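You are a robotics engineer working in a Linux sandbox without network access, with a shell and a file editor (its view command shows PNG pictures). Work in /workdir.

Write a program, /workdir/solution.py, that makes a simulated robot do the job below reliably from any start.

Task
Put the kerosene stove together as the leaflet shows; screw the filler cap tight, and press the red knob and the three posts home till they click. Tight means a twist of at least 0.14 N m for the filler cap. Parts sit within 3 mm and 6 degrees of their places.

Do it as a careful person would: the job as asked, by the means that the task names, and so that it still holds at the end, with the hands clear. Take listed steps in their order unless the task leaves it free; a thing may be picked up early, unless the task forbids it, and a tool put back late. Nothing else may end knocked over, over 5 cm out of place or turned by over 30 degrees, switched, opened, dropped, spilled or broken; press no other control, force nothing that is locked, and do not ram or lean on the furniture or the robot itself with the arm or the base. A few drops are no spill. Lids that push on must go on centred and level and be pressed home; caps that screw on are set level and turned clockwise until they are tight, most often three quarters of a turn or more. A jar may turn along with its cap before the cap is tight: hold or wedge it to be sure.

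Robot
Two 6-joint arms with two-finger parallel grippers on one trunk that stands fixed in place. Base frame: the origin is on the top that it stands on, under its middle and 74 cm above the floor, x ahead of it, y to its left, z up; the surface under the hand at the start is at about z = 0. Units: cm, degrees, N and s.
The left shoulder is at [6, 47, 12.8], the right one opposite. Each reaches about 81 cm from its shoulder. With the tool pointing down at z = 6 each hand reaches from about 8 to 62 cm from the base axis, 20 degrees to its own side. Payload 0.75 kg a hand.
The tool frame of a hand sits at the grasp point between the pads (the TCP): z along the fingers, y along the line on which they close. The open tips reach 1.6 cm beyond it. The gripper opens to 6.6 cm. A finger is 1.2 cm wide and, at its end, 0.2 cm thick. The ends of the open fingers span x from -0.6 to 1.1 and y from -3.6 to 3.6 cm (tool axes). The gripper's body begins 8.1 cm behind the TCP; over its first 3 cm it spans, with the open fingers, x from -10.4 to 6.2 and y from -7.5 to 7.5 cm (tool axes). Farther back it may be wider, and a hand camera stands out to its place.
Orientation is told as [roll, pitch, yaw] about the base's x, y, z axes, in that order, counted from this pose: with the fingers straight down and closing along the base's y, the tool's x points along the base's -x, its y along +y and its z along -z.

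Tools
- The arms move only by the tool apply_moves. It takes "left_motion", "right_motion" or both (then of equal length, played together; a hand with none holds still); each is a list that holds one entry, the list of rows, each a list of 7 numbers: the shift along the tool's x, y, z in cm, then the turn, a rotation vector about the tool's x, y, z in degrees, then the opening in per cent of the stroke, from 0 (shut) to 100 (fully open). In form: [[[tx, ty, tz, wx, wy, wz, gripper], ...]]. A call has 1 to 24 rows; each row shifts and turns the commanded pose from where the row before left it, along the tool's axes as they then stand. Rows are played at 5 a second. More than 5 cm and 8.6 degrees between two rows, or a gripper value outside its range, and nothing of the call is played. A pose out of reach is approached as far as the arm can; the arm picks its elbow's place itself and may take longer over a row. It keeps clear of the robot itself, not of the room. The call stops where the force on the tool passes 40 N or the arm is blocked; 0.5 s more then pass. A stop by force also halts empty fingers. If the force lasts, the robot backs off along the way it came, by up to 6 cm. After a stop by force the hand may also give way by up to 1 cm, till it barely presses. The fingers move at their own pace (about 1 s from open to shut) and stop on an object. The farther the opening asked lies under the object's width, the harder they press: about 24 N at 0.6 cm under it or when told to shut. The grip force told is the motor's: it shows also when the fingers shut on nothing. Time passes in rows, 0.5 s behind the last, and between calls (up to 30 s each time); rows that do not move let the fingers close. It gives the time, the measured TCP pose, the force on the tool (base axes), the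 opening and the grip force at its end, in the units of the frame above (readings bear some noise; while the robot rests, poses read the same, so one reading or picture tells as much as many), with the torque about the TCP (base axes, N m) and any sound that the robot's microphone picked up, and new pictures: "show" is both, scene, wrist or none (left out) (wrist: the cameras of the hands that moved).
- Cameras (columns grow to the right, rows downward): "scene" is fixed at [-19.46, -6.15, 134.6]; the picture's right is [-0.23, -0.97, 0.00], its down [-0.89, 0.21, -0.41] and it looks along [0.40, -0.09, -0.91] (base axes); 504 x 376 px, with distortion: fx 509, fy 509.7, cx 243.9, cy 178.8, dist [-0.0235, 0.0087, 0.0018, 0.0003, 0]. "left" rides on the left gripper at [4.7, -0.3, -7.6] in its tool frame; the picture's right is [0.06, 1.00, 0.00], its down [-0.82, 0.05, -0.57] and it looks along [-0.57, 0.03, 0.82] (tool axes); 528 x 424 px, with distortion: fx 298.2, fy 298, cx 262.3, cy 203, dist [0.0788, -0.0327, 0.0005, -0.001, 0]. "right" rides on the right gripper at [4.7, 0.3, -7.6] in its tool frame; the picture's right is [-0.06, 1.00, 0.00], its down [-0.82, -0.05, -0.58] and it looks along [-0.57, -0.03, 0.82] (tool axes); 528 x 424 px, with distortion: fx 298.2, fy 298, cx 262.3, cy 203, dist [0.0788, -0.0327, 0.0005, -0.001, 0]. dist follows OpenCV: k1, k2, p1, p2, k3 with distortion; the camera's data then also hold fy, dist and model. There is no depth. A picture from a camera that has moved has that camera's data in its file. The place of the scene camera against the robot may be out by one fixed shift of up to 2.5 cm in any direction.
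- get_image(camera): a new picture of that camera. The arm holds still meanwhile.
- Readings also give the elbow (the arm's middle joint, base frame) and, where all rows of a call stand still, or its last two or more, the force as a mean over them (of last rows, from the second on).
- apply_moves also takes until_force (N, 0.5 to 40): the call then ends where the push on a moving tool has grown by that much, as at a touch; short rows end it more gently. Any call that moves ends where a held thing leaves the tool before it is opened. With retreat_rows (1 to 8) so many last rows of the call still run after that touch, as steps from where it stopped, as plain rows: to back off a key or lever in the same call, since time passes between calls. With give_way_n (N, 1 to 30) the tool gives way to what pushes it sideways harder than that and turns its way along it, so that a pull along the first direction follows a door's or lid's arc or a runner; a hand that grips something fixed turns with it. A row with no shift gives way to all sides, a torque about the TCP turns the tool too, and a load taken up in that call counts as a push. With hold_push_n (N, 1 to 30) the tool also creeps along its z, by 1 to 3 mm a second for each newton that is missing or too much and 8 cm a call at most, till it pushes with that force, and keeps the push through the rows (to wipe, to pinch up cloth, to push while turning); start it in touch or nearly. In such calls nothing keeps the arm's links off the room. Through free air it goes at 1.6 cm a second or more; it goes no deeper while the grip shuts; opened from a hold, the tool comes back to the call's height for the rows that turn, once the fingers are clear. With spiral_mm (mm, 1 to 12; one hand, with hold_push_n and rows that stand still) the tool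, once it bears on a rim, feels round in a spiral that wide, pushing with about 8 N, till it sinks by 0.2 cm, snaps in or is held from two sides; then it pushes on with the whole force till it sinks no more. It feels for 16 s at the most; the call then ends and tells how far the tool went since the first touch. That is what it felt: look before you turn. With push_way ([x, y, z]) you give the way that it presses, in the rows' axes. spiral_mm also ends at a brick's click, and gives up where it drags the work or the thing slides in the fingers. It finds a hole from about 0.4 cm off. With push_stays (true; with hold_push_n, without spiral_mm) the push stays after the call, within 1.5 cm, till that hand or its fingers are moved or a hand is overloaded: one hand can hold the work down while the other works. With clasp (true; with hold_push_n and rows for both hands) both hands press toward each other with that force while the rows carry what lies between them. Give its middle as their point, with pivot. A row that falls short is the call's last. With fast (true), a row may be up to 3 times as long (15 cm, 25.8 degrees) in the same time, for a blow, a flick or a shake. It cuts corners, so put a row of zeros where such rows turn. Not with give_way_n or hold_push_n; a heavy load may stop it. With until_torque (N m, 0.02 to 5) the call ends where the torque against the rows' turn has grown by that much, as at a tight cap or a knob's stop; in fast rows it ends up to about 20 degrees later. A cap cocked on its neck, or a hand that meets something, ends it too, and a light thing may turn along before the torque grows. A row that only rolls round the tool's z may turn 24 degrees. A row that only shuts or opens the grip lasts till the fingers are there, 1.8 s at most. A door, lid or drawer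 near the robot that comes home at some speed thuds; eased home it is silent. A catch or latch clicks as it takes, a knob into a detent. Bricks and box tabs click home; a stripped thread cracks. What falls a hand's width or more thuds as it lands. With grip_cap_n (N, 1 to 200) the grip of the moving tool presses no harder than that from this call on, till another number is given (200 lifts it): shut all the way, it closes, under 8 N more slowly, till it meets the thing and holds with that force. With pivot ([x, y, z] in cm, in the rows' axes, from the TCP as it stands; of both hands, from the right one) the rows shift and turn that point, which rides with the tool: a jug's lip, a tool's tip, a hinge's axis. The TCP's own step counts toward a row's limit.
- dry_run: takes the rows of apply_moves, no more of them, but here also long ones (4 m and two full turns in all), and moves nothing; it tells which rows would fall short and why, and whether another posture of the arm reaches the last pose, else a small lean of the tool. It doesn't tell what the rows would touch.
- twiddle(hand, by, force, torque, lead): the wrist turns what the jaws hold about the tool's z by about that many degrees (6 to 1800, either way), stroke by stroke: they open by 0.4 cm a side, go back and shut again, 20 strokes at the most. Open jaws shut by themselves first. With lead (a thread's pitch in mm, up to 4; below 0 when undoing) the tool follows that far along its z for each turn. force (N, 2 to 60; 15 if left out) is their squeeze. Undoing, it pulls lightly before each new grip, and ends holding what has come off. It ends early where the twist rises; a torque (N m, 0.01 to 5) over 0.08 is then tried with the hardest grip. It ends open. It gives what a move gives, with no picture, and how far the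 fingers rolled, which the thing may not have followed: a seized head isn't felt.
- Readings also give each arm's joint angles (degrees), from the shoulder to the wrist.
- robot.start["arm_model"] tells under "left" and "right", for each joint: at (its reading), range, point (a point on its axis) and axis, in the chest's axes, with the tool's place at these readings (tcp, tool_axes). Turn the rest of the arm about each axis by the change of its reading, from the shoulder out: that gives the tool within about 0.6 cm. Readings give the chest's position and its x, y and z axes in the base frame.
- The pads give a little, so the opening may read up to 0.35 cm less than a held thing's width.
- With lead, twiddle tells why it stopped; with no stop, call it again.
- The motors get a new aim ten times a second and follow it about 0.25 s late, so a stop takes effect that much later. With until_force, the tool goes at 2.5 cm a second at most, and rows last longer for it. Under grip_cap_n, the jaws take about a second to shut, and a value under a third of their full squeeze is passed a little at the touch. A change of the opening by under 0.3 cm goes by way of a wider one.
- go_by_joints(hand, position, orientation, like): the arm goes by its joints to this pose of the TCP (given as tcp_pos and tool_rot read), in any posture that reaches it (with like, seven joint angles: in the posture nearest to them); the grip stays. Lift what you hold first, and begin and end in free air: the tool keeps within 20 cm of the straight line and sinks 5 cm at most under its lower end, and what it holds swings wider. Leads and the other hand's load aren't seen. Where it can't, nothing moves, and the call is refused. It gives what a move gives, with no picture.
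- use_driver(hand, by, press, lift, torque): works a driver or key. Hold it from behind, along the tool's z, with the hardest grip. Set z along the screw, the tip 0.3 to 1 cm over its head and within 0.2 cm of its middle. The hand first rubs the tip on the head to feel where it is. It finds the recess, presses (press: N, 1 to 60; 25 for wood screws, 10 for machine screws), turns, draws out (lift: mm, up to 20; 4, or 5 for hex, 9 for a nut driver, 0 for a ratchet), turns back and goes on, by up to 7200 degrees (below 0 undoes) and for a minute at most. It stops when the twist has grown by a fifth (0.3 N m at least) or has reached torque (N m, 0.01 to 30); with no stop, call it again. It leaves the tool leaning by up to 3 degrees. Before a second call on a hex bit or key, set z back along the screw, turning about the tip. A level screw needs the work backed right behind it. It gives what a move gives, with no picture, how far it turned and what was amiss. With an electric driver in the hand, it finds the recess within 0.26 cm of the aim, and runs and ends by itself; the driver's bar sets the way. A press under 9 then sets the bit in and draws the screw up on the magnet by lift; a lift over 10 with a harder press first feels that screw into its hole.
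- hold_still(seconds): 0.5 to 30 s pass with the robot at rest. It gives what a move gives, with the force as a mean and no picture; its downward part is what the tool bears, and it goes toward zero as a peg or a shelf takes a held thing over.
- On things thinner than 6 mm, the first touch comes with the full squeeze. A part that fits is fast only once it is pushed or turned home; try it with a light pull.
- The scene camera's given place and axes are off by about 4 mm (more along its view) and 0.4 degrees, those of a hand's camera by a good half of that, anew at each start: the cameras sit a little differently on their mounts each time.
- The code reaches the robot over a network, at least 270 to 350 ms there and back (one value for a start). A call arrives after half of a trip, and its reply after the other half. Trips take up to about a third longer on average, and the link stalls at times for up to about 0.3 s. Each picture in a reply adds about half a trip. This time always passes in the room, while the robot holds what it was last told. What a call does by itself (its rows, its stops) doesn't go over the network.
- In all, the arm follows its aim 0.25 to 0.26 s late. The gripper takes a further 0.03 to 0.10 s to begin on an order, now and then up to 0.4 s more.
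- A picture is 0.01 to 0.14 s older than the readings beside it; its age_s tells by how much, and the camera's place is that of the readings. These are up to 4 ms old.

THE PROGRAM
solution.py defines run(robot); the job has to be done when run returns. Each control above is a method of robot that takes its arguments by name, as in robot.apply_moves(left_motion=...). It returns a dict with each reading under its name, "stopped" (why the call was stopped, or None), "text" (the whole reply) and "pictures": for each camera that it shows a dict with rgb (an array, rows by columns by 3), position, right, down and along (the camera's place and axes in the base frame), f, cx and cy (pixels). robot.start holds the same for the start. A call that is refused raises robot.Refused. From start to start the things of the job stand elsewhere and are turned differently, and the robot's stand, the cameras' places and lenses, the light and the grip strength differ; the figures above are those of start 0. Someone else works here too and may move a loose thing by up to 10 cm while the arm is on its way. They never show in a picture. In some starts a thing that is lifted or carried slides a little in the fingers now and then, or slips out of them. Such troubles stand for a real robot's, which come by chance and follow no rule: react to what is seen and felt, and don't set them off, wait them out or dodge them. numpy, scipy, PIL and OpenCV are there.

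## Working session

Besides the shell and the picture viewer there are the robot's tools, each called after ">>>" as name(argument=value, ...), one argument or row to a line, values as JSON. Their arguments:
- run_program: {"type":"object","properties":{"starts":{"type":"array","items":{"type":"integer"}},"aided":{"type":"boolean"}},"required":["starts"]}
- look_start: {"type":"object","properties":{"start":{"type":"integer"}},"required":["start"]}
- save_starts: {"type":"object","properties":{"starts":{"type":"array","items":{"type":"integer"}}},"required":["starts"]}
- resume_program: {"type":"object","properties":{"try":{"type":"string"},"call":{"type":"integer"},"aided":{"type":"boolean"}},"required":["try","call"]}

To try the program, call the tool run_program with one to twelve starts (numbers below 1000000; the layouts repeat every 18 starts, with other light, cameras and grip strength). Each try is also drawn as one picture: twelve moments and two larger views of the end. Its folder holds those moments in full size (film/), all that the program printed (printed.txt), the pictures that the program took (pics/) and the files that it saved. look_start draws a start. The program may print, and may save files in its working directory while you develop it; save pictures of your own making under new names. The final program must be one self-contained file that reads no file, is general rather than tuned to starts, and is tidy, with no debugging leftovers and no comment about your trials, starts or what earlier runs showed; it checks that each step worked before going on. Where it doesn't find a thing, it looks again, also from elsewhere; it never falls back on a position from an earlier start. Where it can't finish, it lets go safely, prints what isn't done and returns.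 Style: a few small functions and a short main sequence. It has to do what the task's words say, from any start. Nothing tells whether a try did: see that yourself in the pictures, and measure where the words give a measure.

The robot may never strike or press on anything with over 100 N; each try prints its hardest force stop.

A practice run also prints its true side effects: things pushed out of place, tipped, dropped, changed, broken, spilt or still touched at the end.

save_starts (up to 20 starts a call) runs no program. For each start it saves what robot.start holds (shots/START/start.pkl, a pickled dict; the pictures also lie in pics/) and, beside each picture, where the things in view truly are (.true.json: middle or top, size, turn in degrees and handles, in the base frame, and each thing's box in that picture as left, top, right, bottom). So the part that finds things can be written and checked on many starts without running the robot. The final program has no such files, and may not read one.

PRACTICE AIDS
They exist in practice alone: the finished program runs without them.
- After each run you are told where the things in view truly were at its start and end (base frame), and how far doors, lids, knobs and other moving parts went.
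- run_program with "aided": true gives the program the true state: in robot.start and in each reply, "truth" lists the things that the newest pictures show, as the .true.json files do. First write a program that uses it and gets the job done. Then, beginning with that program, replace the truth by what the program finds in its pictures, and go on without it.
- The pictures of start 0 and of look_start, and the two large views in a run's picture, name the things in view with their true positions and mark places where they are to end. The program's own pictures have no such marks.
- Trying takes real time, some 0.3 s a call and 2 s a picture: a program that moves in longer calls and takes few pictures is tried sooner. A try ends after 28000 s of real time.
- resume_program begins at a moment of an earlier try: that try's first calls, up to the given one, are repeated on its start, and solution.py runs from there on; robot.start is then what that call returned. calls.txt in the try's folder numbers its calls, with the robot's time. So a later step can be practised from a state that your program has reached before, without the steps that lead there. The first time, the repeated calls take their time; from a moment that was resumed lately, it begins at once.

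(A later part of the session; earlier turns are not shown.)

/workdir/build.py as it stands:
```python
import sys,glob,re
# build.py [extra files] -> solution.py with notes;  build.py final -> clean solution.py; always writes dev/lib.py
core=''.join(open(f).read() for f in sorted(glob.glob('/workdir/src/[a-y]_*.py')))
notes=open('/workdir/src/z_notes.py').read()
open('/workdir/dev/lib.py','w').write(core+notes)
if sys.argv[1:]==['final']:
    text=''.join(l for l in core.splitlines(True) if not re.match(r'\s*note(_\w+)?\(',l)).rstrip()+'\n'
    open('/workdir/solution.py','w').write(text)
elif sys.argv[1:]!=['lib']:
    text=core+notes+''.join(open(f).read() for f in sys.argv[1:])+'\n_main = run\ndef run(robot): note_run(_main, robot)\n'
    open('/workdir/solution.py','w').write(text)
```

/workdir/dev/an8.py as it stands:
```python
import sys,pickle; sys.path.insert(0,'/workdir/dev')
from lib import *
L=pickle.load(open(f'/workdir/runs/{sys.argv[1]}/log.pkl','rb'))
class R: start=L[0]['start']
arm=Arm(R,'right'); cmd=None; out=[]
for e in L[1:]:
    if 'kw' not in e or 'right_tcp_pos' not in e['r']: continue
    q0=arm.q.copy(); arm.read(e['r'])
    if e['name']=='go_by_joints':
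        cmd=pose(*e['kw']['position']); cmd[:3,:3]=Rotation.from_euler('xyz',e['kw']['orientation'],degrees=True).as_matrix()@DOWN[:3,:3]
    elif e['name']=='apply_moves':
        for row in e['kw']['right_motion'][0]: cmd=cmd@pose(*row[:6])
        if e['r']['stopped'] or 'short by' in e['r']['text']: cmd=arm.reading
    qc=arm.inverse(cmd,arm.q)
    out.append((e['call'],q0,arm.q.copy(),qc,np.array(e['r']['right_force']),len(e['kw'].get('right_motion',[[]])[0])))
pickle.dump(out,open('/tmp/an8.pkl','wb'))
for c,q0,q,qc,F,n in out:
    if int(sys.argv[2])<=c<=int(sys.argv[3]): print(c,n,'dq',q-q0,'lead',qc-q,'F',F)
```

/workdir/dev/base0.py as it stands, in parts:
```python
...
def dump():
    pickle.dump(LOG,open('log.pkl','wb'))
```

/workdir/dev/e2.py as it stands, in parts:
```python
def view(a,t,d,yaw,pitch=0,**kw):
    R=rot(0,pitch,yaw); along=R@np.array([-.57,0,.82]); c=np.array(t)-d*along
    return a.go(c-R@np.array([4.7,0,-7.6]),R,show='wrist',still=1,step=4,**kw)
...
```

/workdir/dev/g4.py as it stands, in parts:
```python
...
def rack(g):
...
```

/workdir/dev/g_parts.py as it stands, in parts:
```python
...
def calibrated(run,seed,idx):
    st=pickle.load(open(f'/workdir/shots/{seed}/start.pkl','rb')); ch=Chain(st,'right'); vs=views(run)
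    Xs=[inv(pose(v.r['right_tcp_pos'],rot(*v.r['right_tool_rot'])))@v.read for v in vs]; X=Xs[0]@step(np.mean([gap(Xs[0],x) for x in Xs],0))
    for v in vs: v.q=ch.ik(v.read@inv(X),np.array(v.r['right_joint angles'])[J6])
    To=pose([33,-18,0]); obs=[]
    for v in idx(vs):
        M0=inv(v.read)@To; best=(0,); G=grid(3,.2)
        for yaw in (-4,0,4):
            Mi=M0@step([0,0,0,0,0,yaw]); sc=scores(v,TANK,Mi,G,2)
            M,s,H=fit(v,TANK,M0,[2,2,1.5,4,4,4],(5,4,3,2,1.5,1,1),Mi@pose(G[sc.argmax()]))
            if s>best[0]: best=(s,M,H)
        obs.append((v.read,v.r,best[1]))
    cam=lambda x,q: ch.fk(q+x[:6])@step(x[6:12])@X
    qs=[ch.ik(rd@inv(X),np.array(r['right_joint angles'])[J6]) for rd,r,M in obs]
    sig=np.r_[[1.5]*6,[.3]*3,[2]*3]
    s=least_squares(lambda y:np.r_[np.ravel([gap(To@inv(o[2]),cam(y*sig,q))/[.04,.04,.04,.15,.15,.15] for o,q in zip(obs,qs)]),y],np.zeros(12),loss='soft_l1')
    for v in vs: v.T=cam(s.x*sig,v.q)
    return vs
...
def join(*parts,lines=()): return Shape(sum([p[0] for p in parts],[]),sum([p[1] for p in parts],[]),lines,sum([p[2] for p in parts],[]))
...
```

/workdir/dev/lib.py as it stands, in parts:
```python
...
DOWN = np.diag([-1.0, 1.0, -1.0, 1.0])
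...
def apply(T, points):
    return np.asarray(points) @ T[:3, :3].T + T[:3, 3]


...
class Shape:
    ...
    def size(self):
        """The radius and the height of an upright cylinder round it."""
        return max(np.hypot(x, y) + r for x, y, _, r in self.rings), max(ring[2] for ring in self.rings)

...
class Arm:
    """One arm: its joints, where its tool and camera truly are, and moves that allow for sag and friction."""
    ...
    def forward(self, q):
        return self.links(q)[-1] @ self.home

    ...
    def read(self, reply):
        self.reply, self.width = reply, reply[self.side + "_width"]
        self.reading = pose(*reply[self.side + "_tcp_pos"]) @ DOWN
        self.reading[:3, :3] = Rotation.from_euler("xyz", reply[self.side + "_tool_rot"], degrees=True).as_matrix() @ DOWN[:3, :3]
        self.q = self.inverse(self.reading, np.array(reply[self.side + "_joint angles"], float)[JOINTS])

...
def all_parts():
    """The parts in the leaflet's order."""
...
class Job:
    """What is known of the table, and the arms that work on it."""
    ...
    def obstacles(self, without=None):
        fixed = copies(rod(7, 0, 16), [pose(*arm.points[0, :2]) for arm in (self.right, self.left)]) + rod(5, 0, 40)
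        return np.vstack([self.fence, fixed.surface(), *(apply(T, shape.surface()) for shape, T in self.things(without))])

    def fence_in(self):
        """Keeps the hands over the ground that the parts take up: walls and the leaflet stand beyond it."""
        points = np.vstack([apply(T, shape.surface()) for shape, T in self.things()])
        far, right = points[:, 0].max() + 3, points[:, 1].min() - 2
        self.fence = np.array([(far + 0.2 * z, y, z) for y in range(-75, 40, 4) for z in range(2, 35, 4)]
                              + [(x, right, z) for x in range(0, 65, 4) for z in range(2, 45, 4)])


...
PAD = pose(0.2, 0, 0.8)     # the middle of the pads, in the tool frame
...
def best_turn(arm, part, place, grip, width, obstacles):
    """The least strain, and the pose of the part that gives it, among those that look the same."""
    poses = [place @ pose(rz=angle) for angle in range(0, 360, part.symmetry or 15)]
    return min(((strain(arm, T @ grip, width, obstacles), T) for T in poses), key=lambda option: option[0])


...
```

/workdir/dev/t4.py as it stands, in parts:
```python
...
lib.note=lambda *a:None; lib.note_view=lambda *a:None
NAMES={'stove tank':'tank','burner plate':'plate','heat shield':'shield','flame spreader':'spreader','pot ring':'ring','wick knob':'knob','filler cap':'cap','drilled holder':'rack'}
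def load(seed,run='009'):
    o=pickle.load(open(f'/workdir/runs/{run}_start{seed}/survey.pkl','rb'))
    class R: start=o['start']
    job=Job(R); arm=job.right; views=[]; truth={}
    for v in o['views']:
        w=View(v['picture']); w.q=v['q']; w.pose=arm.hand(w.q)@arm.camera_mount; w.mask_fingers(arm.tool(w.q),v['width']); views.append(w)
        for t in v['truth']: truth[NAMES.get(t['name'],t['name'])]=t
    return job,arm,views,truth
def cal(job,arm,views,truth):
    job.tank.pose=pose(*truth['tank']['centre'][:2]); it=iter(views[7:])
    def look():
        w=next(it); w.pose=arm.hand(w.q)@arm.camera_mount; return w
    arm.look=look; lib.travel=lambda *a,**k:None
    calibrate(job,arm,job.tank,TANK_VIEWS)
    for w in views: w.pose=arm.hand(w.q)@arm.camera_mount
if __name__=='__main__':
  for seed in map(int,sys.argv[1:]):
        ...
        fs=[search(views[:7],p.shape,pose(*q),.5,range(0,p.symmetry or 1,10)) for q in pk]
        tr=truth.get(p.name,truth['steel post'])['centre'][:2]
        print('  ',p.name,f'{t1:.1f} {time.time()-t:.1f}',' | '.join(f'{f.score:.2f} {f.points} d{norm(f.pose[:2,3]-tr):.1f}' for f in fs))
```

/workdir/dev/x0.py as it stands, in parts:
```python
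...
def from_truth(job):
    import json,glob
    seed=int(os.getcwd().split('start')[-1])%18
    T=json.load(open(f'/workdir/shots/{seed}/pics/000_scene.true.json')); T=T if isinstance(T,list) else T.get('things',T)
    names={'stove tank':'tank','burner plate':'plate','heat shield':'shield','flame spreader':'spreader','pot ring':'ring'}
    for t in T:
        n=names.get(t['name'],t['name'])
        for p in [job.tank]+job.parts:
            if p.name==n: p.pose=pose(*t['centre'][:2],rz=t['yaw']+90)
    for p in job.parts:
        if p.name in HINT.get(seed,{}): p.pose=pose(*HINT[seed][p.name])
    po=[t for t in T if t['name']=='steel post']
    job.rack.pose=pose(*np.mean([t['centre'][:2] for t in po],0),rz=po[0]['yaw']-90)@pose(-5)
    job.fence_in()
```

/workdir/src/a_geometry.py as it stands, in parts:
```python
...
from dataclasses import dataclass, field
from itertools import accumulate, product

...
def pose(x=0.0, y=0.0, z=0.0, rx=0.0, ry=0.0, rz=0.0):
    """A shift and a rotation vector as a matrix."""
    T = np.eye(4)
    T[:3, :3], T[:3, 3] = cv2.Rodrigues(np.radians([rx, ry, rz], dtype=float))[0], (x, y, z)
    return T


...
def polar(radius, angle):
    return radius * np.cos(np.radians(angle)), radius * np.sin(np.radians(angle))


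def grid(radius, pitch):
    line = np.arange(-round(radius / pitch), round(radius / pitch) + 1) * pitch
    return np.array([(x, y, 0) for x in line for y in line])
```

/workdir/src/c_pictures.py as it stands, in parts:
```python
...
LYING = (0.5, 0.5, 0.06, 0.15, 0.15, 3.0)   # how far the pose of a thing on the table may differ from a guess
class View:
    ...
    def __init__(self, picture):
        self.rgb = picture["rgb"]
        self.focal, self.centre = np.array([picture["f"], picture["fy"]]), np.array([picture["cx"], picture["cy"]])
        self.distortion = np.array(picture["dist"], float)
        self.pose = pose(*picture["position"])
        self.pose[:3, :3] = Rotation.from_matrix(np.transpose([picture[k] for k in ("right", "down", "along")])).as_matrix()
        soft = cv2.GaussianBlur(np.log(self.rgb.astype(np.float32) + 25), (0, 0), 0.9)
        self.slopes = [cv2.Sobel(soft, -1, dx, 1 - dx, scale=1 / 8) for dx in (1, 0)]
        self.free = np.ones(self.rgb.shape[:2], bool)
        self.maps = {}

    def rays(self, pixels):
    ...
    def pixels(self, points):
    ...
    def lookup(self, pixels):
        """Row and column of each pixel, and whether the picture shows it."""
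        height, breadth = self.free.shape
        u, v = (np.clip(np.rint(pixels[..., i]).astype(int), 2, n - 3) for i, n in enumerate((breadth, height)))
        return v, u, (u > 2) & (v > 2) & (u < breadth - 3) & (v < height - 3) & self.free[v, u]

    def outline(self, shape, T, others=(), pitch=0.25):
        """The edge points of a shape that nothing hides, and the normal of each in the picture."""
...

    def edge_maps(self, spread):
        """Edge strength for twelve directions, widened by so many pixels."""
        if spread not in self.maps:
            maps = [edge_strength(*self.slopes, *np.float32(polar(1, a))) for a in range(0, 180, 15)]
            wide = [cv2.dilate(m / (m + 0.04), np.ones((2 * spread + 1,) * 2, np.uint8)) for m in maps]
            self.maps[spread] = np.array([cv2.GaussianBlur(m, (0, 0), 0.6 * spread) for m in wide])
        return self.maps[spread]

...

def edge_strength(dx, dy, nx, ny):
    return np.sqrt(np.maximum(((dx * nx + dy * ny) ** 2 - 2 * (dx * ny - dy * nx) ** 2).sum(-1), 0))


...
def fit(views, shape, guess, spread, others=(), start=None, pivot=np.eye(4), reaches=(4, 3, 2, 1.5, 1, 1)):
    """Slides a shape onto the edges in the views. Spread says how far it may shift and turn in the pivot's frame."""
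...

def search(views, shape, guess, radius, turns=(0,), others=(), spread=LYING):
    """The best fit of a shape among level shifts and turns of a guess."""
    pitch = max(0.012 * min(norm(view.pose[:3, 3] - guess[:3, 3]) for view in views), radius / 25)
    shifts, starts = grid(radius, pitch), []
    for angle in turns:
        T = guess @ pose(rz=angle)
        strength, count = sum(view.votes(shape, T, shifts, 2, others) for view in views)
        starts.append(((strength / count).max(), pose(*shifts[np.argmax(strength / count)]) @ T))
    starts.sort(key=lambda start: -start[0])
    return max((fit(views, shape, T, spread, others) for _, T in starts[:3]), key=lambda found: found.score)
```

```bash
cd /workdir && python3 - <<'E'
import re
s=open('src/c_pictures.py').read()
s=s.replace('''        """Edge strength for twelve directions, widened by so many pixels."""''','''        """For twelve directions: the edge strength along less that across, widened by so many pixels."""''')
s=s.replace('''            self.maps[spread] = np.array([cv2.GaussianBlur(m, (0, 0), 0.6 * spread) for m in wide])
''','''            wide = np.array([cv2.GaussianBlur(m, (0, 0), 0.6 * spread) for m in wide])
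            self.maps[spread] = wide - np.roll(wide, 6, axis=0)
''')
open('src/c_pictures.py','w').write(s)
E
python3 - <<'E'
s=open('/workdir/src/c_pictures.py').read()
a=s.index('    def edge_maps'); b=s.index('def edge_strength')
s=s[:a]+'''    @cached_property
    def edge_maps(self):
        """For twelve directions: how much stronger the edges near each pixel are along it than across it."""
        maps = [edge_strength(*self.slopes, *np.float32(polar(1, a))) for a in range(0, 180, 15)]
        wide = np.array([cv2.GaussianBlur(cv2.dilate(m / (m + 0.04), np.ones((5, 5))), (0, 0), 1.2) for m in maps])
        return wide - np.roll(wide, 6, axis=0)

    def votes(self, shape, T, shifts, others=(), pitch=0.5):
        """For each shift of a shape: the edge strength under its outline, and the share of it that is in sight."""
        points, normals = self.outline(shape, T, others, pitch)
        direction = np.rint(np.arctan2(normals[:, 1], normals[:, 0]) * 12 / np.pi).astype(int) % 12
        v, u, shown = self.lookup(self.pixels(points + shifts[:, None]))
        return np.array([(self.edge_maps[direction, v, u] * shown).sum(1), shown.sum(1)]) / (len(points) + 1)

    def faces(self, points):
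        return self.lookup(self.pixels(points))[2].any()


'''+s[b:]
s=s.replace("        self.maps = {}\n","")
a=s.index('def search(')
s=s[:a]+'''def support(views, shape, T, shifts, others=(), pitch=0.5):
    """How well the views bear out each shift of a shape. What only one of them shows counts for less."""
    strength, share = sum((view.votes(shape, T, shifts, others, pitch) for view in views), np.zeros((2, len(shifts))))
    return strength / (share + min(0.25 * len(views), 1) + 1e-9)


def search(views, shape, guess, radius, turns=(0,), others=(), spread=LYING):
    """The best fit of a shape among level shifts and turns of a guess."""
    pitch = max(0.012 * min(norm(view.pose[:3, 3] - guess[:3, 3]) for view in views), radius / 25)
    shifts, starts = grid(radius, pitch), []
    for angle in turns:
        scores = support(views, shape, guess @ pose(rz=angle), shifts, others, 0.5 + radius / 10)
        starts.append((scores.max(), pose(*shifts[np.argmax(scores)]) @ guess @ pose(rz=angle)))
    starts.sort(key=lambda start: -start[0])
    return max((fit(views, shape, T, spread, others) for _, T in starts[:3]), key=lambda found: found.score)


'''
open('/workdir/src/c_pictures.py','w').write(s)
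s=open('/workdir/src/a_geometry.py').read()
s=s.replace("from itertools","from functools import cached_property\nfrom itertools")
open('/workdir/src/a_geometry.py','w').write(s)
E
cat > src/g_find.py <<'E'
# ---------------------------------------------------------------- finding things

def peaks(views, shape, z=0.0, taken=(), count=6):
    """The places on the table where the views show most of a shape's outline, away from the taken circles."""
    tiles, shifts = [pose(x, y, z) for x, y in product(range(14, 60, 14), range(-68, 35, 14))], grid(7, 0.5)
    places = np.vstack([T[:3, 3] + shifts for T in tiles])
    scores = np.hstack([support([view for view in views if view.faces(T[:3, 3] + grid(7, 7))], shape, T, shifts, pitch=1) for T in tiles])
    for centre, radius in taken:
        scores[norm(places[:, :2] - centre[:2], axis=1) < radius] = -1
    for _ in range(count):
        best = places[np.argmax(scores)]
        scores[norm(places - best, axis=1) < 2.5] = -1
        yield pose(*best)


E
cat > dev/t6.py <<'E'
from t4 import *
def prep():
    D=[]
    for seed in range(18,27):
        job,arm,views,truth=load(seed); cal(job,arm,views,truth); D.append((seed,job.tank.pose,views,truth))
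        for v in views: v.__dict__.pop('edge_maps',None)
    pickle.dump(D,open('/tmp/D2.pkl','wb'))
if not os.path.exists('/tmp/D2.pkl'): prep()
D=pickle.load(open('/tmp/D2.pkl','rb'))
parts={p.name:p for p in all_parts()}
for seed,tank,views,truth in D:
    off=tank[:2,3]-truth['tank']['centre'][:2]; print(seed); taken=[(tank[:3,3],9.5)]; views=views[:7]+views[7::3]
    for n in ('ring','plate','shield','wide sleeve','narrow sleeve','spreader','knob','tube'):
        p=parts[n]; r=p.shape.size()[0]; fs=[]; t=time.time()
        for T in peaks(views,p.shape,.5*(n=='tube'),[(c,x+r-.5) for c,x in taken],count=7 if n=='tube' else 4):
            vs=[v for v in views if v.faces(T[:3,3][None])]
            if vs: f=search(vs,p.shape,T,.5,range(0,p.symmetry or 1,10)); fs.append((f,support(vs,p.shape,f.pose,np.zeros((1,3)))[0],len(vs)))
        tr=truth.get(n,truth['wick tube'])['centre'][:2]
        print('  ',n,f'{time.time()-t:.1f}',' | '.join(f'{f.score:.2f} {s:.2f} {k} '+(f'd{norm(f.pose[:2,3]-off-tr):.1f}' if r>2 else str(f.pose[:2,3].round())) for f,s,k in fs))
        if r>2: taken.append((max(fs,key=lambda x:x[0].score*x[1])[0].pose[:3,3],r))
E
python3 build.py lib; cd dev; python3 t6.py
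```

```text
18
   ring 3.7 0.56 0.42 3 d0.4 | 0.18 0.17 4 d45.0 | 0.19 0.20 2 d23.7 | 0.25 0.19 4 d42.2
   plate 3.6 0.47 0.45 4 d0.5 | 0.25 0.27 4 d1.4 | 0.22 0.29 2 d59.6 | 0.22 0.26 5 d31.3
   shield 1.0 0.50 0.55 2 d0.9 | 0.23 0.32 2 d2.9 | 0.20 0.23 5 d45.9 | 0.35 0.28 2 d17.5
   wide sleeve 1.2 0.57 0.43 2 d0.9 | 0.19 0.19 4 d35.6 | 0.19 0.16 5 d35.2 | 0.21 0.15 4 d55.4
   narrow sleeve 0.9 0.27 0.32 3 d33.9 | 0.22 0.21 5 d44.2 | 0.51 0.24 3 d0.8 | 0.20 0.21 4 d25.7
   spreader 0.9 0.42 0.30 5 d0.4 | 0.32 0.29 5 d12.6 | 0.26 0.23 4 d14.7 | 0.21 0.25 1 d41.2
   knob 0.5 0.56 0.46 2 [ 18. -42.] | 0.46 0.34 3 [ 17. -26.] | 0.32 0.20 6 [57. -7.]
   tube 0.8 0.20 0.15 2 [ 32. -59.] | 0.33 0.19 2 [ 19. -42.] | 0.14 0.14 2 [11. 23.] | 0.26 0.08 4 [ 58. -27.] | 0.37 0.26 1 [ 42. -52.] | 0.15 0.12 4 [ 32. -40.] | 0.19 0.13 4 [22.  5.]
19
   ring 3.4 0.42 0.38 3 d0.3 | 0.28 0.24 1 d85.8 | 0.30 0.24 1 d84.4 | 0.32 0.21 1 d88.1
   plate 3.4 0.47 0.40 5 d0.1 | 0.30 0.26 1 d57.2 | 0.28 0.28 1 d58.9 | 0.21 0.20 1 d54.8
   shield 1.0 0.52 0.52 1 d0.2 | 0.30 0.27 2 d2.0 | 0.25 0.22 5 d46.1 | 0.19 0.20 5 d44.3
   wide sleeve 1.1 0.53 0.42 2 d0.3 | 0.22 0.21 5 d29.7 | 0.20 0.14 4 d61.2 | 0.22 0.18 5 d28.6
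   narrow sleeve 0.8 0.30 0.27 5 d34.4 | 0.48 0.23 4 d0.2 | 0.24 0.22 6 d44.2 | 0.22 0.20 5 d24.1
   spreader 0.9 0.52 0.37 6 d0.1 | 0.31 0.29 6 d11.4 | 0.36 0.25 1 d78.2 | 0.30 0.27 5 d10.2
   knob 0.4 0.49 0.56 3 [ 14. -35.] | 0.44 0.50 4 [ 19. -44.] | 0.24 0.20 1 [15. 31.] | 0.29 0.26 1 [ 13. -51.]
   tube 0.8 0.25 0.24 1 [ 13. -62.] | 0.43 0.22 3 [17. -3.] | 0.37 0.19 2 [ 26. -64.] | 0.19 0.21 5 [ 55. -44.] | 0.38 0.16 3 [15.  1.] | 0.41 0.28 1 [ 24. -67.] | 0.45 0.23 3 [23. -6.]
20
   ring 3.1 0.50 0.41 4 d0.3 | 0.23 0.23 1 d26.5 | 0.22 0.18 1 d28.0
   plate 3.1 0.48 0.42 4 d0.3 | 0.24 0.31 1 d58.3 | 0.23 0.26 3 d50.2 | 0.29 0.30 3 d1.9
   shield 0.8 0.52 0.54 1 d0.5 | 0.23 0.29 2 d2.4 | 0.24 0.27 3 d41.8 | 0.21 0.21 1 d3.3
   wide sleeve 1.0 0.63 0.49 2 d0.7 | 0.17 0.17 4 d45.8 | 0.18 0.19 4 d55.5 | 0.25 0.17 3 d15.1
   narrow sleeve 0.7 0.27 0.30 6 d52.5 | 0.47 0.24 4 d0.6 | 0.31 0.27 2 d16.1 | 0.37 0.23 2 d17.8
   spreader 0.9 0.55 0.37 7 d0.2 | 0.19 0.26 4 d33.9 | 0.42 0.32 3 d31.9 | 0.27 0.26 6 d22.4
   knob 0.5 0.47 0.52 4 [ 24. -45.] | 0.49 0.44 3 [ 16. -35.] | 0.46 0.25 3 [ 60. -50.] | 0.29 0.26 1 [ 15. -51.]
   tube 0.8 0.20 0.23 5 [ 57. -46.] | 0.26 0.13 1 [ 21. -67.] | 0.22 0.16 1 [17. 22.] | 0.20 0.06 3 [21. -9.] | 0.20 0.12 3 [ 25. -17.] | 0.35 0.19 2 [ 26. -61.] | 0.31 0.15 3 [ 56. -55.]
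21
   ring 3.3 0.54 0.42 2 d0.3 | 0.23 0.23 1 d30.2 | 0.27 0.27 1 d75.9 | 0.23 0.21 1 d29.9
   plate 3.2 0.49 0.45 3 d0.1 | 0.29 0.28 3 d1.8 | 0.25 0.29 1 d62.1 | 0.29 0.28 4 d1.7
   shield 0.9 0.53 0.52 1 d0.3 | 0.25 0.31 2 d2.1 | 0.26 0.31 2 d1.8 | 0.26 0.23 1 d3.4
   wide sleeve 1.1 0.53 0.48 1 d0.5 | 0.19 0.19 5 d24.4 | 0.20 0.18 5 d25.0 | 0.19 0.16 6 d53.9
   narrow sleeve 0.8 0.27 0.28 4 d41.6 | 0.52 0.31 3 d0.1 | 0.19 0.21 2 d53.2 | 0.20 0.21 6 d49.9
   spreader 0.9 0.50 0.42 7 d0.1 | 0.33 0.29 5 d24.1 | 0.16 0.24 4 d33.7 | 0.17 0.25 2 d35.2
   knob 0.5 0.58 0.65 2 [ 21. -35.] | 0.47 0.54 4 [ 27. -40.] | 0.25 0.24 4 [ 59. -26.] | 0.21 0.23 5 [ 58. -39.]
   tube 0.9 0.42 0.24 4 [24. -3.] | 0.29 0.20 2 [ 21. -34.] | 0.17 0.21 5 [ 59. -31.] | 0.14 0.18 5 [ 60. -39.] | 0.20 0.16 1 [ 17. -65.] | 0.45 0.16 1 [26. 27.] | 0.25 0.17 5 [ 57. -40.]
22
   ring 3.6 0.57 0.43 2 d0.1 | 0.25 0.19 4 d40.8 | 0.21 0.20 2 d24.1
   plate 3.4 0.50 0.41 5 d0.1 | 0.25 0.33 2 d58.9 | 0.32 0.26 4 d1.5
   shield 0.9 0.57 0.56 2 d0.5 | 0.27 0.38 2 d1.8 | 0.28 0.31 1 d19.1
   wide sleeve 1.2 0.64 0.51 1 d0.4 | 0.19 0.17 5 d32.3 | 0.23 0.19 5 d23.1
   narrow sleeve 0.8 0.32 0.29 5 d46.6 | 0.24 0.25 5 d56.0 | 0.55 0.21 4 d0.2 | 0.36 0.22 2 d22.9
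   spreader 0.9 0.55 0.39 5 d0.2 | 0.38 0.34 5 d19.3 | 0.30 0.28 5 d12.5
   knob 0.5 0.64 0.59 3 [ 18. -24.] | 0.57 0.56 4 [ 24. -31.] | 0.28 0.28 1 [ 15. -50.] | 0.43 0.20 5 [ 59. -39.]
   tube 0.8 0.25 0.25 1 [ 13. -65.] | 0.22 0.21 1 [ 17. -64.] | 0.22 0.19 4 [ 28. -39.] | 0.20 0.18 4 [ 57. -43.] | 0.22 0.17 4 [ 29. -43.] | 0.15 0.02 1 [ 21. -64.] | 0.22 0.20 4 [ 30. -44.]
23
   ring 3.2 0.59 0.43 2 d0.5 | 0.22 0.22 1 d30.7 | 0.19 0.21 1 d29.4 | 0.20 0.19 3 d45.5
   plate 3.3 0.53 0.47 3 d0.5 | 0.20 0.28 2 d62.2 | 0.23 0.24 4 d33.6 | 0.30 0.28 3 d2.3
   shield 0.9 0.54 0.52 2 d0.7 | 0.28 0.39 2 d0.8 | 0.36 0.33 1 d19.4 | 0.26 0.27 1 d3.3
   wide sleeve 1.2 0.57 0.48 2 d0.8 | 0.20 0.18 4 d34.2 | 0.24 0.17 6 d28.3 | 0.22 0.17 5 d24.8
   narrow sleeve 0.7 0.29 0.29 4 d45.8 | 0.54 0.26 2 d0.7 | 0.25 0.22 5 d55.5 | 0.22 0.20 1 d71.2
   spreader 0.9 0.54 0.39 7 d0.3 | 0.29 0.31 6 d19.6 | 0.17 0.25 4 d28.6 | 0.33 0.23 5 d17.4
   knob 0.4 0.58 0.58 4 [ 27. -39.] | 0.53 0.48 3 [ 17. -32.] | 0.25 0.18 1 [16. 35.]
   tube 0.8 0.32 0.11 1 [21. 24.] | 0.21 0.19 1 [ 12. -68.] | 0.20 0.19 5 [ 57. -43.] | 0.19 0.21 6 [ 57. -35.] | 0.17 0.17 2 [ 19. -52.] | 0.28 0.22 2 [ 28. -61.] | 0.29 0.09 1 [15. 24.]
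24
   ring 3.4 0.61 0.46 2 d0.1 | 0.21 0.30 1 d27.6 | 0.19 0.19 1 d24.5
   plate 3.9 0.50 0.49 7 d0.1 | 0.23 0.36 1 d58.2 | 0.19 0.29 1 d59.7 | 0.26 0.29 7 d1.7
   shield 0.9 0.54 0.59 1 d0.4 | 0.24 0.36 2 d1.9 | 0.21 0.25 1 d3.5 | 0.17 0.28 1 d1.9
   wide sleeve 1.1 0.62 0.35 2 d0.3 | 0.19 0.21 4 d35.4 | 0.24 0.20 5 d31.8 | 0.20 0.17 3 d65.2
   narrow sleeve 0.8 0.24 0.31 5 d51.5 | 0.40 0.26 4 d0.1 | 0.24 0.24 5 d59.6 | 0.11 0.04 1 d82.9
   spreader 0.9 0.57 0.39 6 d0.1 | 0.32 0.33 5 d26.5 | 0.16 0.27 3 d35.9 | 0.18 0.24 3 d35.1
   knob 0.5 0.55 0.52 3 [ 23. -51.] | 0.55 0.50 3 [ 14. -35.] | 0.22 0.22 5 [ 59. -39.] | 0.41 0.24 5 [ 60. -48.]
   tube 0.8 0.43 0.25 3 [ 18. -14.] | 0.40 0.21 3 [17. -4.] | 0.19 0.24 2 [ 27. -62.] | 0.44 0.21 3 [21. -4.] | 0.20 0.21 1 [ 15. -60.] | 0.21 0.20 5 [ 58. -44.] | 0.14 0.13 1 [ 22. -71.]
25
   ring 3.4 0.55 0.41 2 d0.1 | 0.21 0.18 1 d26.8 | 0.14 0.15 1 d26.2 | 0.14 0.14 4 d43.6
   plate 3.4 0.45 0.42 4 d0.2 | 0.21 0.30 2 d59.7 | 0.22 0.26 5 d37.4 | 0.26 0.28 3 d2.0
   shield 1.0 0.52 0.50 2 d0.2 | 0.34 0.34 2 d17.9 | 0.23 0.38 2 d1.9 | 0.21 0.23 6 d46.8
   wide sleeve 1.2 0.60 0.51 2 d0.1 | 0.21 0.24 6 d31.6 | 0.21 0.18 5 d60.7 | 0.18 0.16 6 d36.2
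   narrow sleeve 0.8 0.30 0.28 3 d42.5 | 0.23 0.24 6 d51.5 | 0.45 0.24 3 d0.3 | 0.18 0.20 5 d32.8
   spreader 0.9 0.51 0.40 5 d0.1 | 0.29 0.30 6 d14.6 | 0.27 0.24 5 d16.1 | 0.26 0.24 4 d25.3
   knob 0.5 0.64 0.56 2 [ 20. -31.] | 0.47 0.46 3 [ 11. -20.] | 0.29 0.23 3 [ 59. -21.] | 0.24 0.22 5 [59. -0.]
   tube 0.9 0.17 0.17 4 [ 58. -25.] | 0.31 0.12 1 [19. 23.] | 0.19 0.17 2 [ 19. -49.] | 0.18 0.20 6 [ 59. -35.] | 0.17 0.18 4 [ 60. -27.] | 0.21 0.19 4 [ 30. -44.] | 0.14 0.09 1 [ 21. -62.]
26
   ring 3.8 0.47 0.38 3 d0.3 | 0.20 0.18 4 d43.6 | 0.34 0.24 1 d84.5 | 0.29 0.25 1 d83.0
   plate 3.6 0.43 0.42 5 d0.1 | 0.29 0.27 4 d1.6 | 0.24 0.24 1 d54.7 | 0.23 0.23 5 d37.2
   shield 0.9 0.47 0.49 2 d0.6 | 0.27 0.23 1 d24.7 | 0.19 0.19 5 d43.1 | 0.25 0.20 1 d22.7
   wide sleeve 1.0 0.58 0.46 1 d0.4 | 0.20 0.21 6 d25.7 | 0.27 0.21 2 d3.2 | 0.19 0.16 4 d56.8
   narrow sleeve 0.8 0.28 0.27 5 d40.6 | 0.45 0.25 4 d0.3 | 0.23 0.24 5 d49.3 | 0.20 0.20 4 d31.1
   spreader 0.8 0.53 0.35 5 d0.2 | 0.29 0.26 5 d15.0 | 0.21 0.22 3 d34.7 | 0.17 0.20 4 d27.0
   knob 0.5 0.59 0.56 4 [ 27. -40.] | 0.53 0.57 3 [ 16. -30.] | 0.31 0.18 5 [57. -8.] | 0.30 0.19 4 [ 59. -17.]
   tube 0.8 0.43 0.23 3 [19. -3.] | 0.28 0.10 6 [ 58. -38.] | 0.17 0.18 6 [ 58. -41.] | 0.40 0.18 3 [20.  1.] | 0.16 0.19 1 [ 15. -70.] | 0.28 0.16 5 [ 58. -34.] | 0.44 0.18 3 [25.  6.]
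```

```bash
cd /workdir && cat > dev/an10.py <<'E'
import sys,pickle,subprocess; sys.path.insert(0,'/workdir/dev')
from lib import *
run='008_start12'
subprocess.run(['python3','dev/an8.py',run,'0','-1']); D=pickle.load(open('/tmp/an8.pkl','rb'))
L=pickle.load(open(f'/workdir/runs/{run}/log.pkl','rb'))
class R: start=L[0]['start']
arm=Arm(R,'right'); M={e['call']:np.array(e['r']['right_moment']) for e in L[1:] if 'kw' in e and 'right_moment' in e['r']}
X=[];Y=[];Q=[]
for c,q0,q,qc,F,n in D:
    links=arm.links(q); p=arm.forward(q)[:3,3]
    axes=np.array([l[:3,:3]@a for l,a in zip(links,arm.axes)]); r=(p-[apply(l,x) for l,x in zip(links,arm.points)])/100
    X.append(np.cross(axes,r)@F+axes@M[c]); Y.append(qc-q); Q.append(q)
X,Y,Q=map(np.array,(X,Y,Q)); near=norm(np.diff(Q,axis=0),axis=1)<6
dx,dy=np.diff(X,axis=0)[near],np.diff(Y,axis=0)[near]
for j in range(6):
    k=(dx[:,j]@dy[:,j])/(dx[:,j]@dx[:,j]); print(j,'deg/Nm',round(k,3),'corr',np.corrcoef(dx[:,j],dy[:,j])[0,1].round(2),'sd dx',dx[:,j].std().round(2),'res',(dy[:,j]-k*dx[:,j]).std().round(2))
E
python3 dev/an10.py
```

```text
0 deg/Nm -0.229 corr -0.3 sd dx 0.28 res 0.2
1 deg/Nm -0.22 corr -0.78 sd dx 1.68 res 0.29
2 deg/Nm -0.321 corr -0.86 sd dx 1.42 res 0.26
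3 deg/Nm -0.293 corr -0.28 sd dx 0.18 res 0.19
4 deg/Nm -0.307 corr -0.49 sd dx 0.45 res 0.25
5 deg/Nm -2.65 corr -0.41 sd dx 0.04 res 0.25
```

```bash
cd /workdir && cat > dev/t7.py <<'E'
import sys,pickle,time,json; sys.path.insert(0,'/workdir/dev')
import lib
from lib import *
lib.note=lambda *a:None
def layout(seed):
    class R: start=pickle.load(open(f'/workdir/shots/{seed}/start.pkl','rb'))
    job=Job(R); T=json.load(open(f'/workdir/shots/{seed}/pics/000_scene.true.json')); T=T if isinstance(T,list) else T.get('things',T)
    names={'stove tank':'tank','burner plate':'plate','heat shield':'shield','flame spreader':'spreader','pot ring':'ring'}
    for t in T:
        for p in [job.tank]+job.parts:
            if p.name==names.get(t['name'],t['name']): p.pose=pose(*t['centre'][:2],rz=t['yaw']+90)
    po=[t for t in T if t['name']=='steel post']
    job.rack.pose=pose(*np.mean([t['centre'][:2] for t in po],0),rz=po[0]['yaw']-90)@pose(-5)
    job.fence_in(); return job
if __name__=='__main__':
  for seed in map(int,sys.argv[1:]):
    job=layout(seed); p=[p for p in job.parts if p.name=='narrow sleeve'][0]
    for x in job.parts[:job.parts.index(p)]: x.fitted=True; x.hole=None
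    ob=job.obstacles(p); out=[]
    for lean in (16,24,32,40,48,56,64):
        g=pose(z=p.level)@pose(ry=-lean)@DOWN@inv(PAD)
        out.append('%d: %.1f/%.1f/%.1f'%(lean,best_turn(job.right,p,p.pose,g,6.59,ob)[0],best_turn(job.right,p,job.tank.pose@p.seat,g,5.5,ob)[0],best_turn(job.left,p,p.pose,g,6.59,ob)[0]))
    print(seed,p.pose[:2,3],round(norm(p.pose[:2,3]-(6,-47))),' '.join(out))
E
python3 build.py lib; cd dev; python3 t7.py 0 1 2 3 4 5 6 7 8 > /tmp/o1 & python3 t7.py 9 10 11 12 13 14 15 16 17 > /tmp/o2; wait; cat /tmp/o1 /tmp/o2
```

```text
0 [45.3 14.3] 73 16: inf/2.2/0.2 24: inf/2.5/0.2 32: inf/4.0/0.2 40: inf/7.0/0.4 48: 2.2/8.1/0.5 56: 2.1/inf/0.6 64: 5.0/inf/0.7
1 [49.7  3.8] 67 16: inf/2.2/1.4 24: inf/2.4/0.4 32: 0.9/4.0/0.2 40: 0.1/7.1/0.3 48: 0.4/8.2/0.6 56: 0.8/inf/0.9 64: 1.3/inf/0.8
2 [35.1  7.4] 62 16: 4.3/2.2/0.4 24: 2.0/2.5/0.4 32: 1.4/4.0/0.4 40: 1.0/7.1/0.4 48: 0.6/8.1/0.5 56: 0.6/inf/0.6 64: 1.4/inf/0.7
3 [43.5 14.3] 72 16: inf/2.2/0.5 24: inf/2.5/0.5 32: inf/4.0/0.4 40: inf/7.0/0.5 48: inf/8.1/0.5 56: 3.2/inf/0.6 64: 8.7/inf/0.7
4 [39.7 13.3] 69 16: inf/2.2/0.1 24: inf/2.5/0.1 32: inf/4.0/0.3 40: 1.0/7.0/0.4 48: 0.6/8.1/0.5 56: 0.8/inf/0.6 64: 3.5/inf/0.7
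5 [44.7 15.9] 74 16: inf/2.2/0.1 24: inf/2.5/0.1 32: inf/4.0/0.3 40: inf/7.0/0.4 48: 3.1/8.1/0.5 56: 1.7/inf/0.6 64: 4.6/inf/0.7
6 [34.9  6.4] 61 16: 2.8/2.2/0.4 24: 2.2/2.4/0.3 32: 1.6/4.0/0.3 40: 1.5/7.1/0.5 48: 1.0/8.2/0.5 56: 0.8/inf/0.6 64: 0.9/inf/0.7
7 [40.6 16.7] 72 16: inf/2.2/0.0 24: inf/2.5/0.0 32: inf/4.0/0.3 40: inf/7.0/0.5 48: 1.4/8.1/0.6 56: 1.0/inf/0.6 64: 2.3/inf/0.7
8 [42.1  8.9] 67 16: inf/2.2/0.5 24: inf/2.5/0.5 32: 2.0/4.0/0.5 40: 0.7/7.1/0.6 48: 0.5/8.1/0.6 56: 0.6/inf/0.6 64: 1.4/inf/0.6
9 [44.7 14.7] 73 16: inf/2.2/0.2 24: inf/2.5/0.2 32: inf/4.0/0.3 40: inf/7.0/0.5 48: 4.9/8.1/0.5 56: 3.5/inf/0.6 64: 5.9/inf/0.7
10 [43.8 16.2] 74 16: inf/2.2/0.1 24: inf/2.5/0.1 32: inf/4.0/0.3 40: inf/7.0/0.4 48: 3.8/8.1/0.5 56: 1.5/inf/0.6 64: 3.5/inf/0.7
11 [42.5 16.2] 73 16: inf/2.2/0.3 24: inf/2.5/0.3 32: inf/4.0/0.4 40: inf/7.0/0.4 48: inf/8.1/0.5 56: 9.1/inf/0.6 64: 12.6/inf/0.7
12 [37.9  3.1] 59 16: 0.7/2.2/0.2 24: 0.4/2.4/0.2 32: 0.4/4.0/0.3 40: 0.4/7.1/0.4 48: 0.5/8.2/0.5 56: 0.6/inf/0.6 64: 0.8/inf/0.7
13 [48.8 11.2] 72 16: inf/2.2/0.7 24: inf/2.5/0.8 32: inf/4.0/0.3 40: inf/7.0/0.4 48: 0.9/8.1/0.5 56: 0.9/inf/0.6 64: 1.0/inf/0.7
14 [41.8 12.9] 70 16: inf/2.2/0.6 24: inf/2.5/0.5 32: inf/4.0/0.5 40: inf/7.0/0.5 48: inf/8.1/0.5 56: 6.2/inf/0.6 64: 11.6/inf/0.7
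15 [41.2 12.5] 69 16: inf/2.2/0.6 24: inf/2.5/0.5 32: inf/4.0/0.5 40: 4.2/7.0/0.5 48: 1.9/8.1/0.5 56: 1.5/inf/0.6 64: 6.4/inf/0.7
16 [37.  16.3] 70 16: inf/2.2/0.2 24: inf/2.5/0.2 32: inf/4.0/0.3 40: inf/7.0/0.5 48: 7.9/8.1/0.6 56: 7.1/inf/0.6 64: 7.0/inf/0.7
17 [39.  12.3] 68 16: inf/2.2/0.1 24: inf/2.5/0.1 32: 2.5/4.0/0.3 40: 0.7/7.0/0.4 48: 0.4/8.1/0.5 56: 1.0/inf/0.6 64: 4.3/inf/0.7
```

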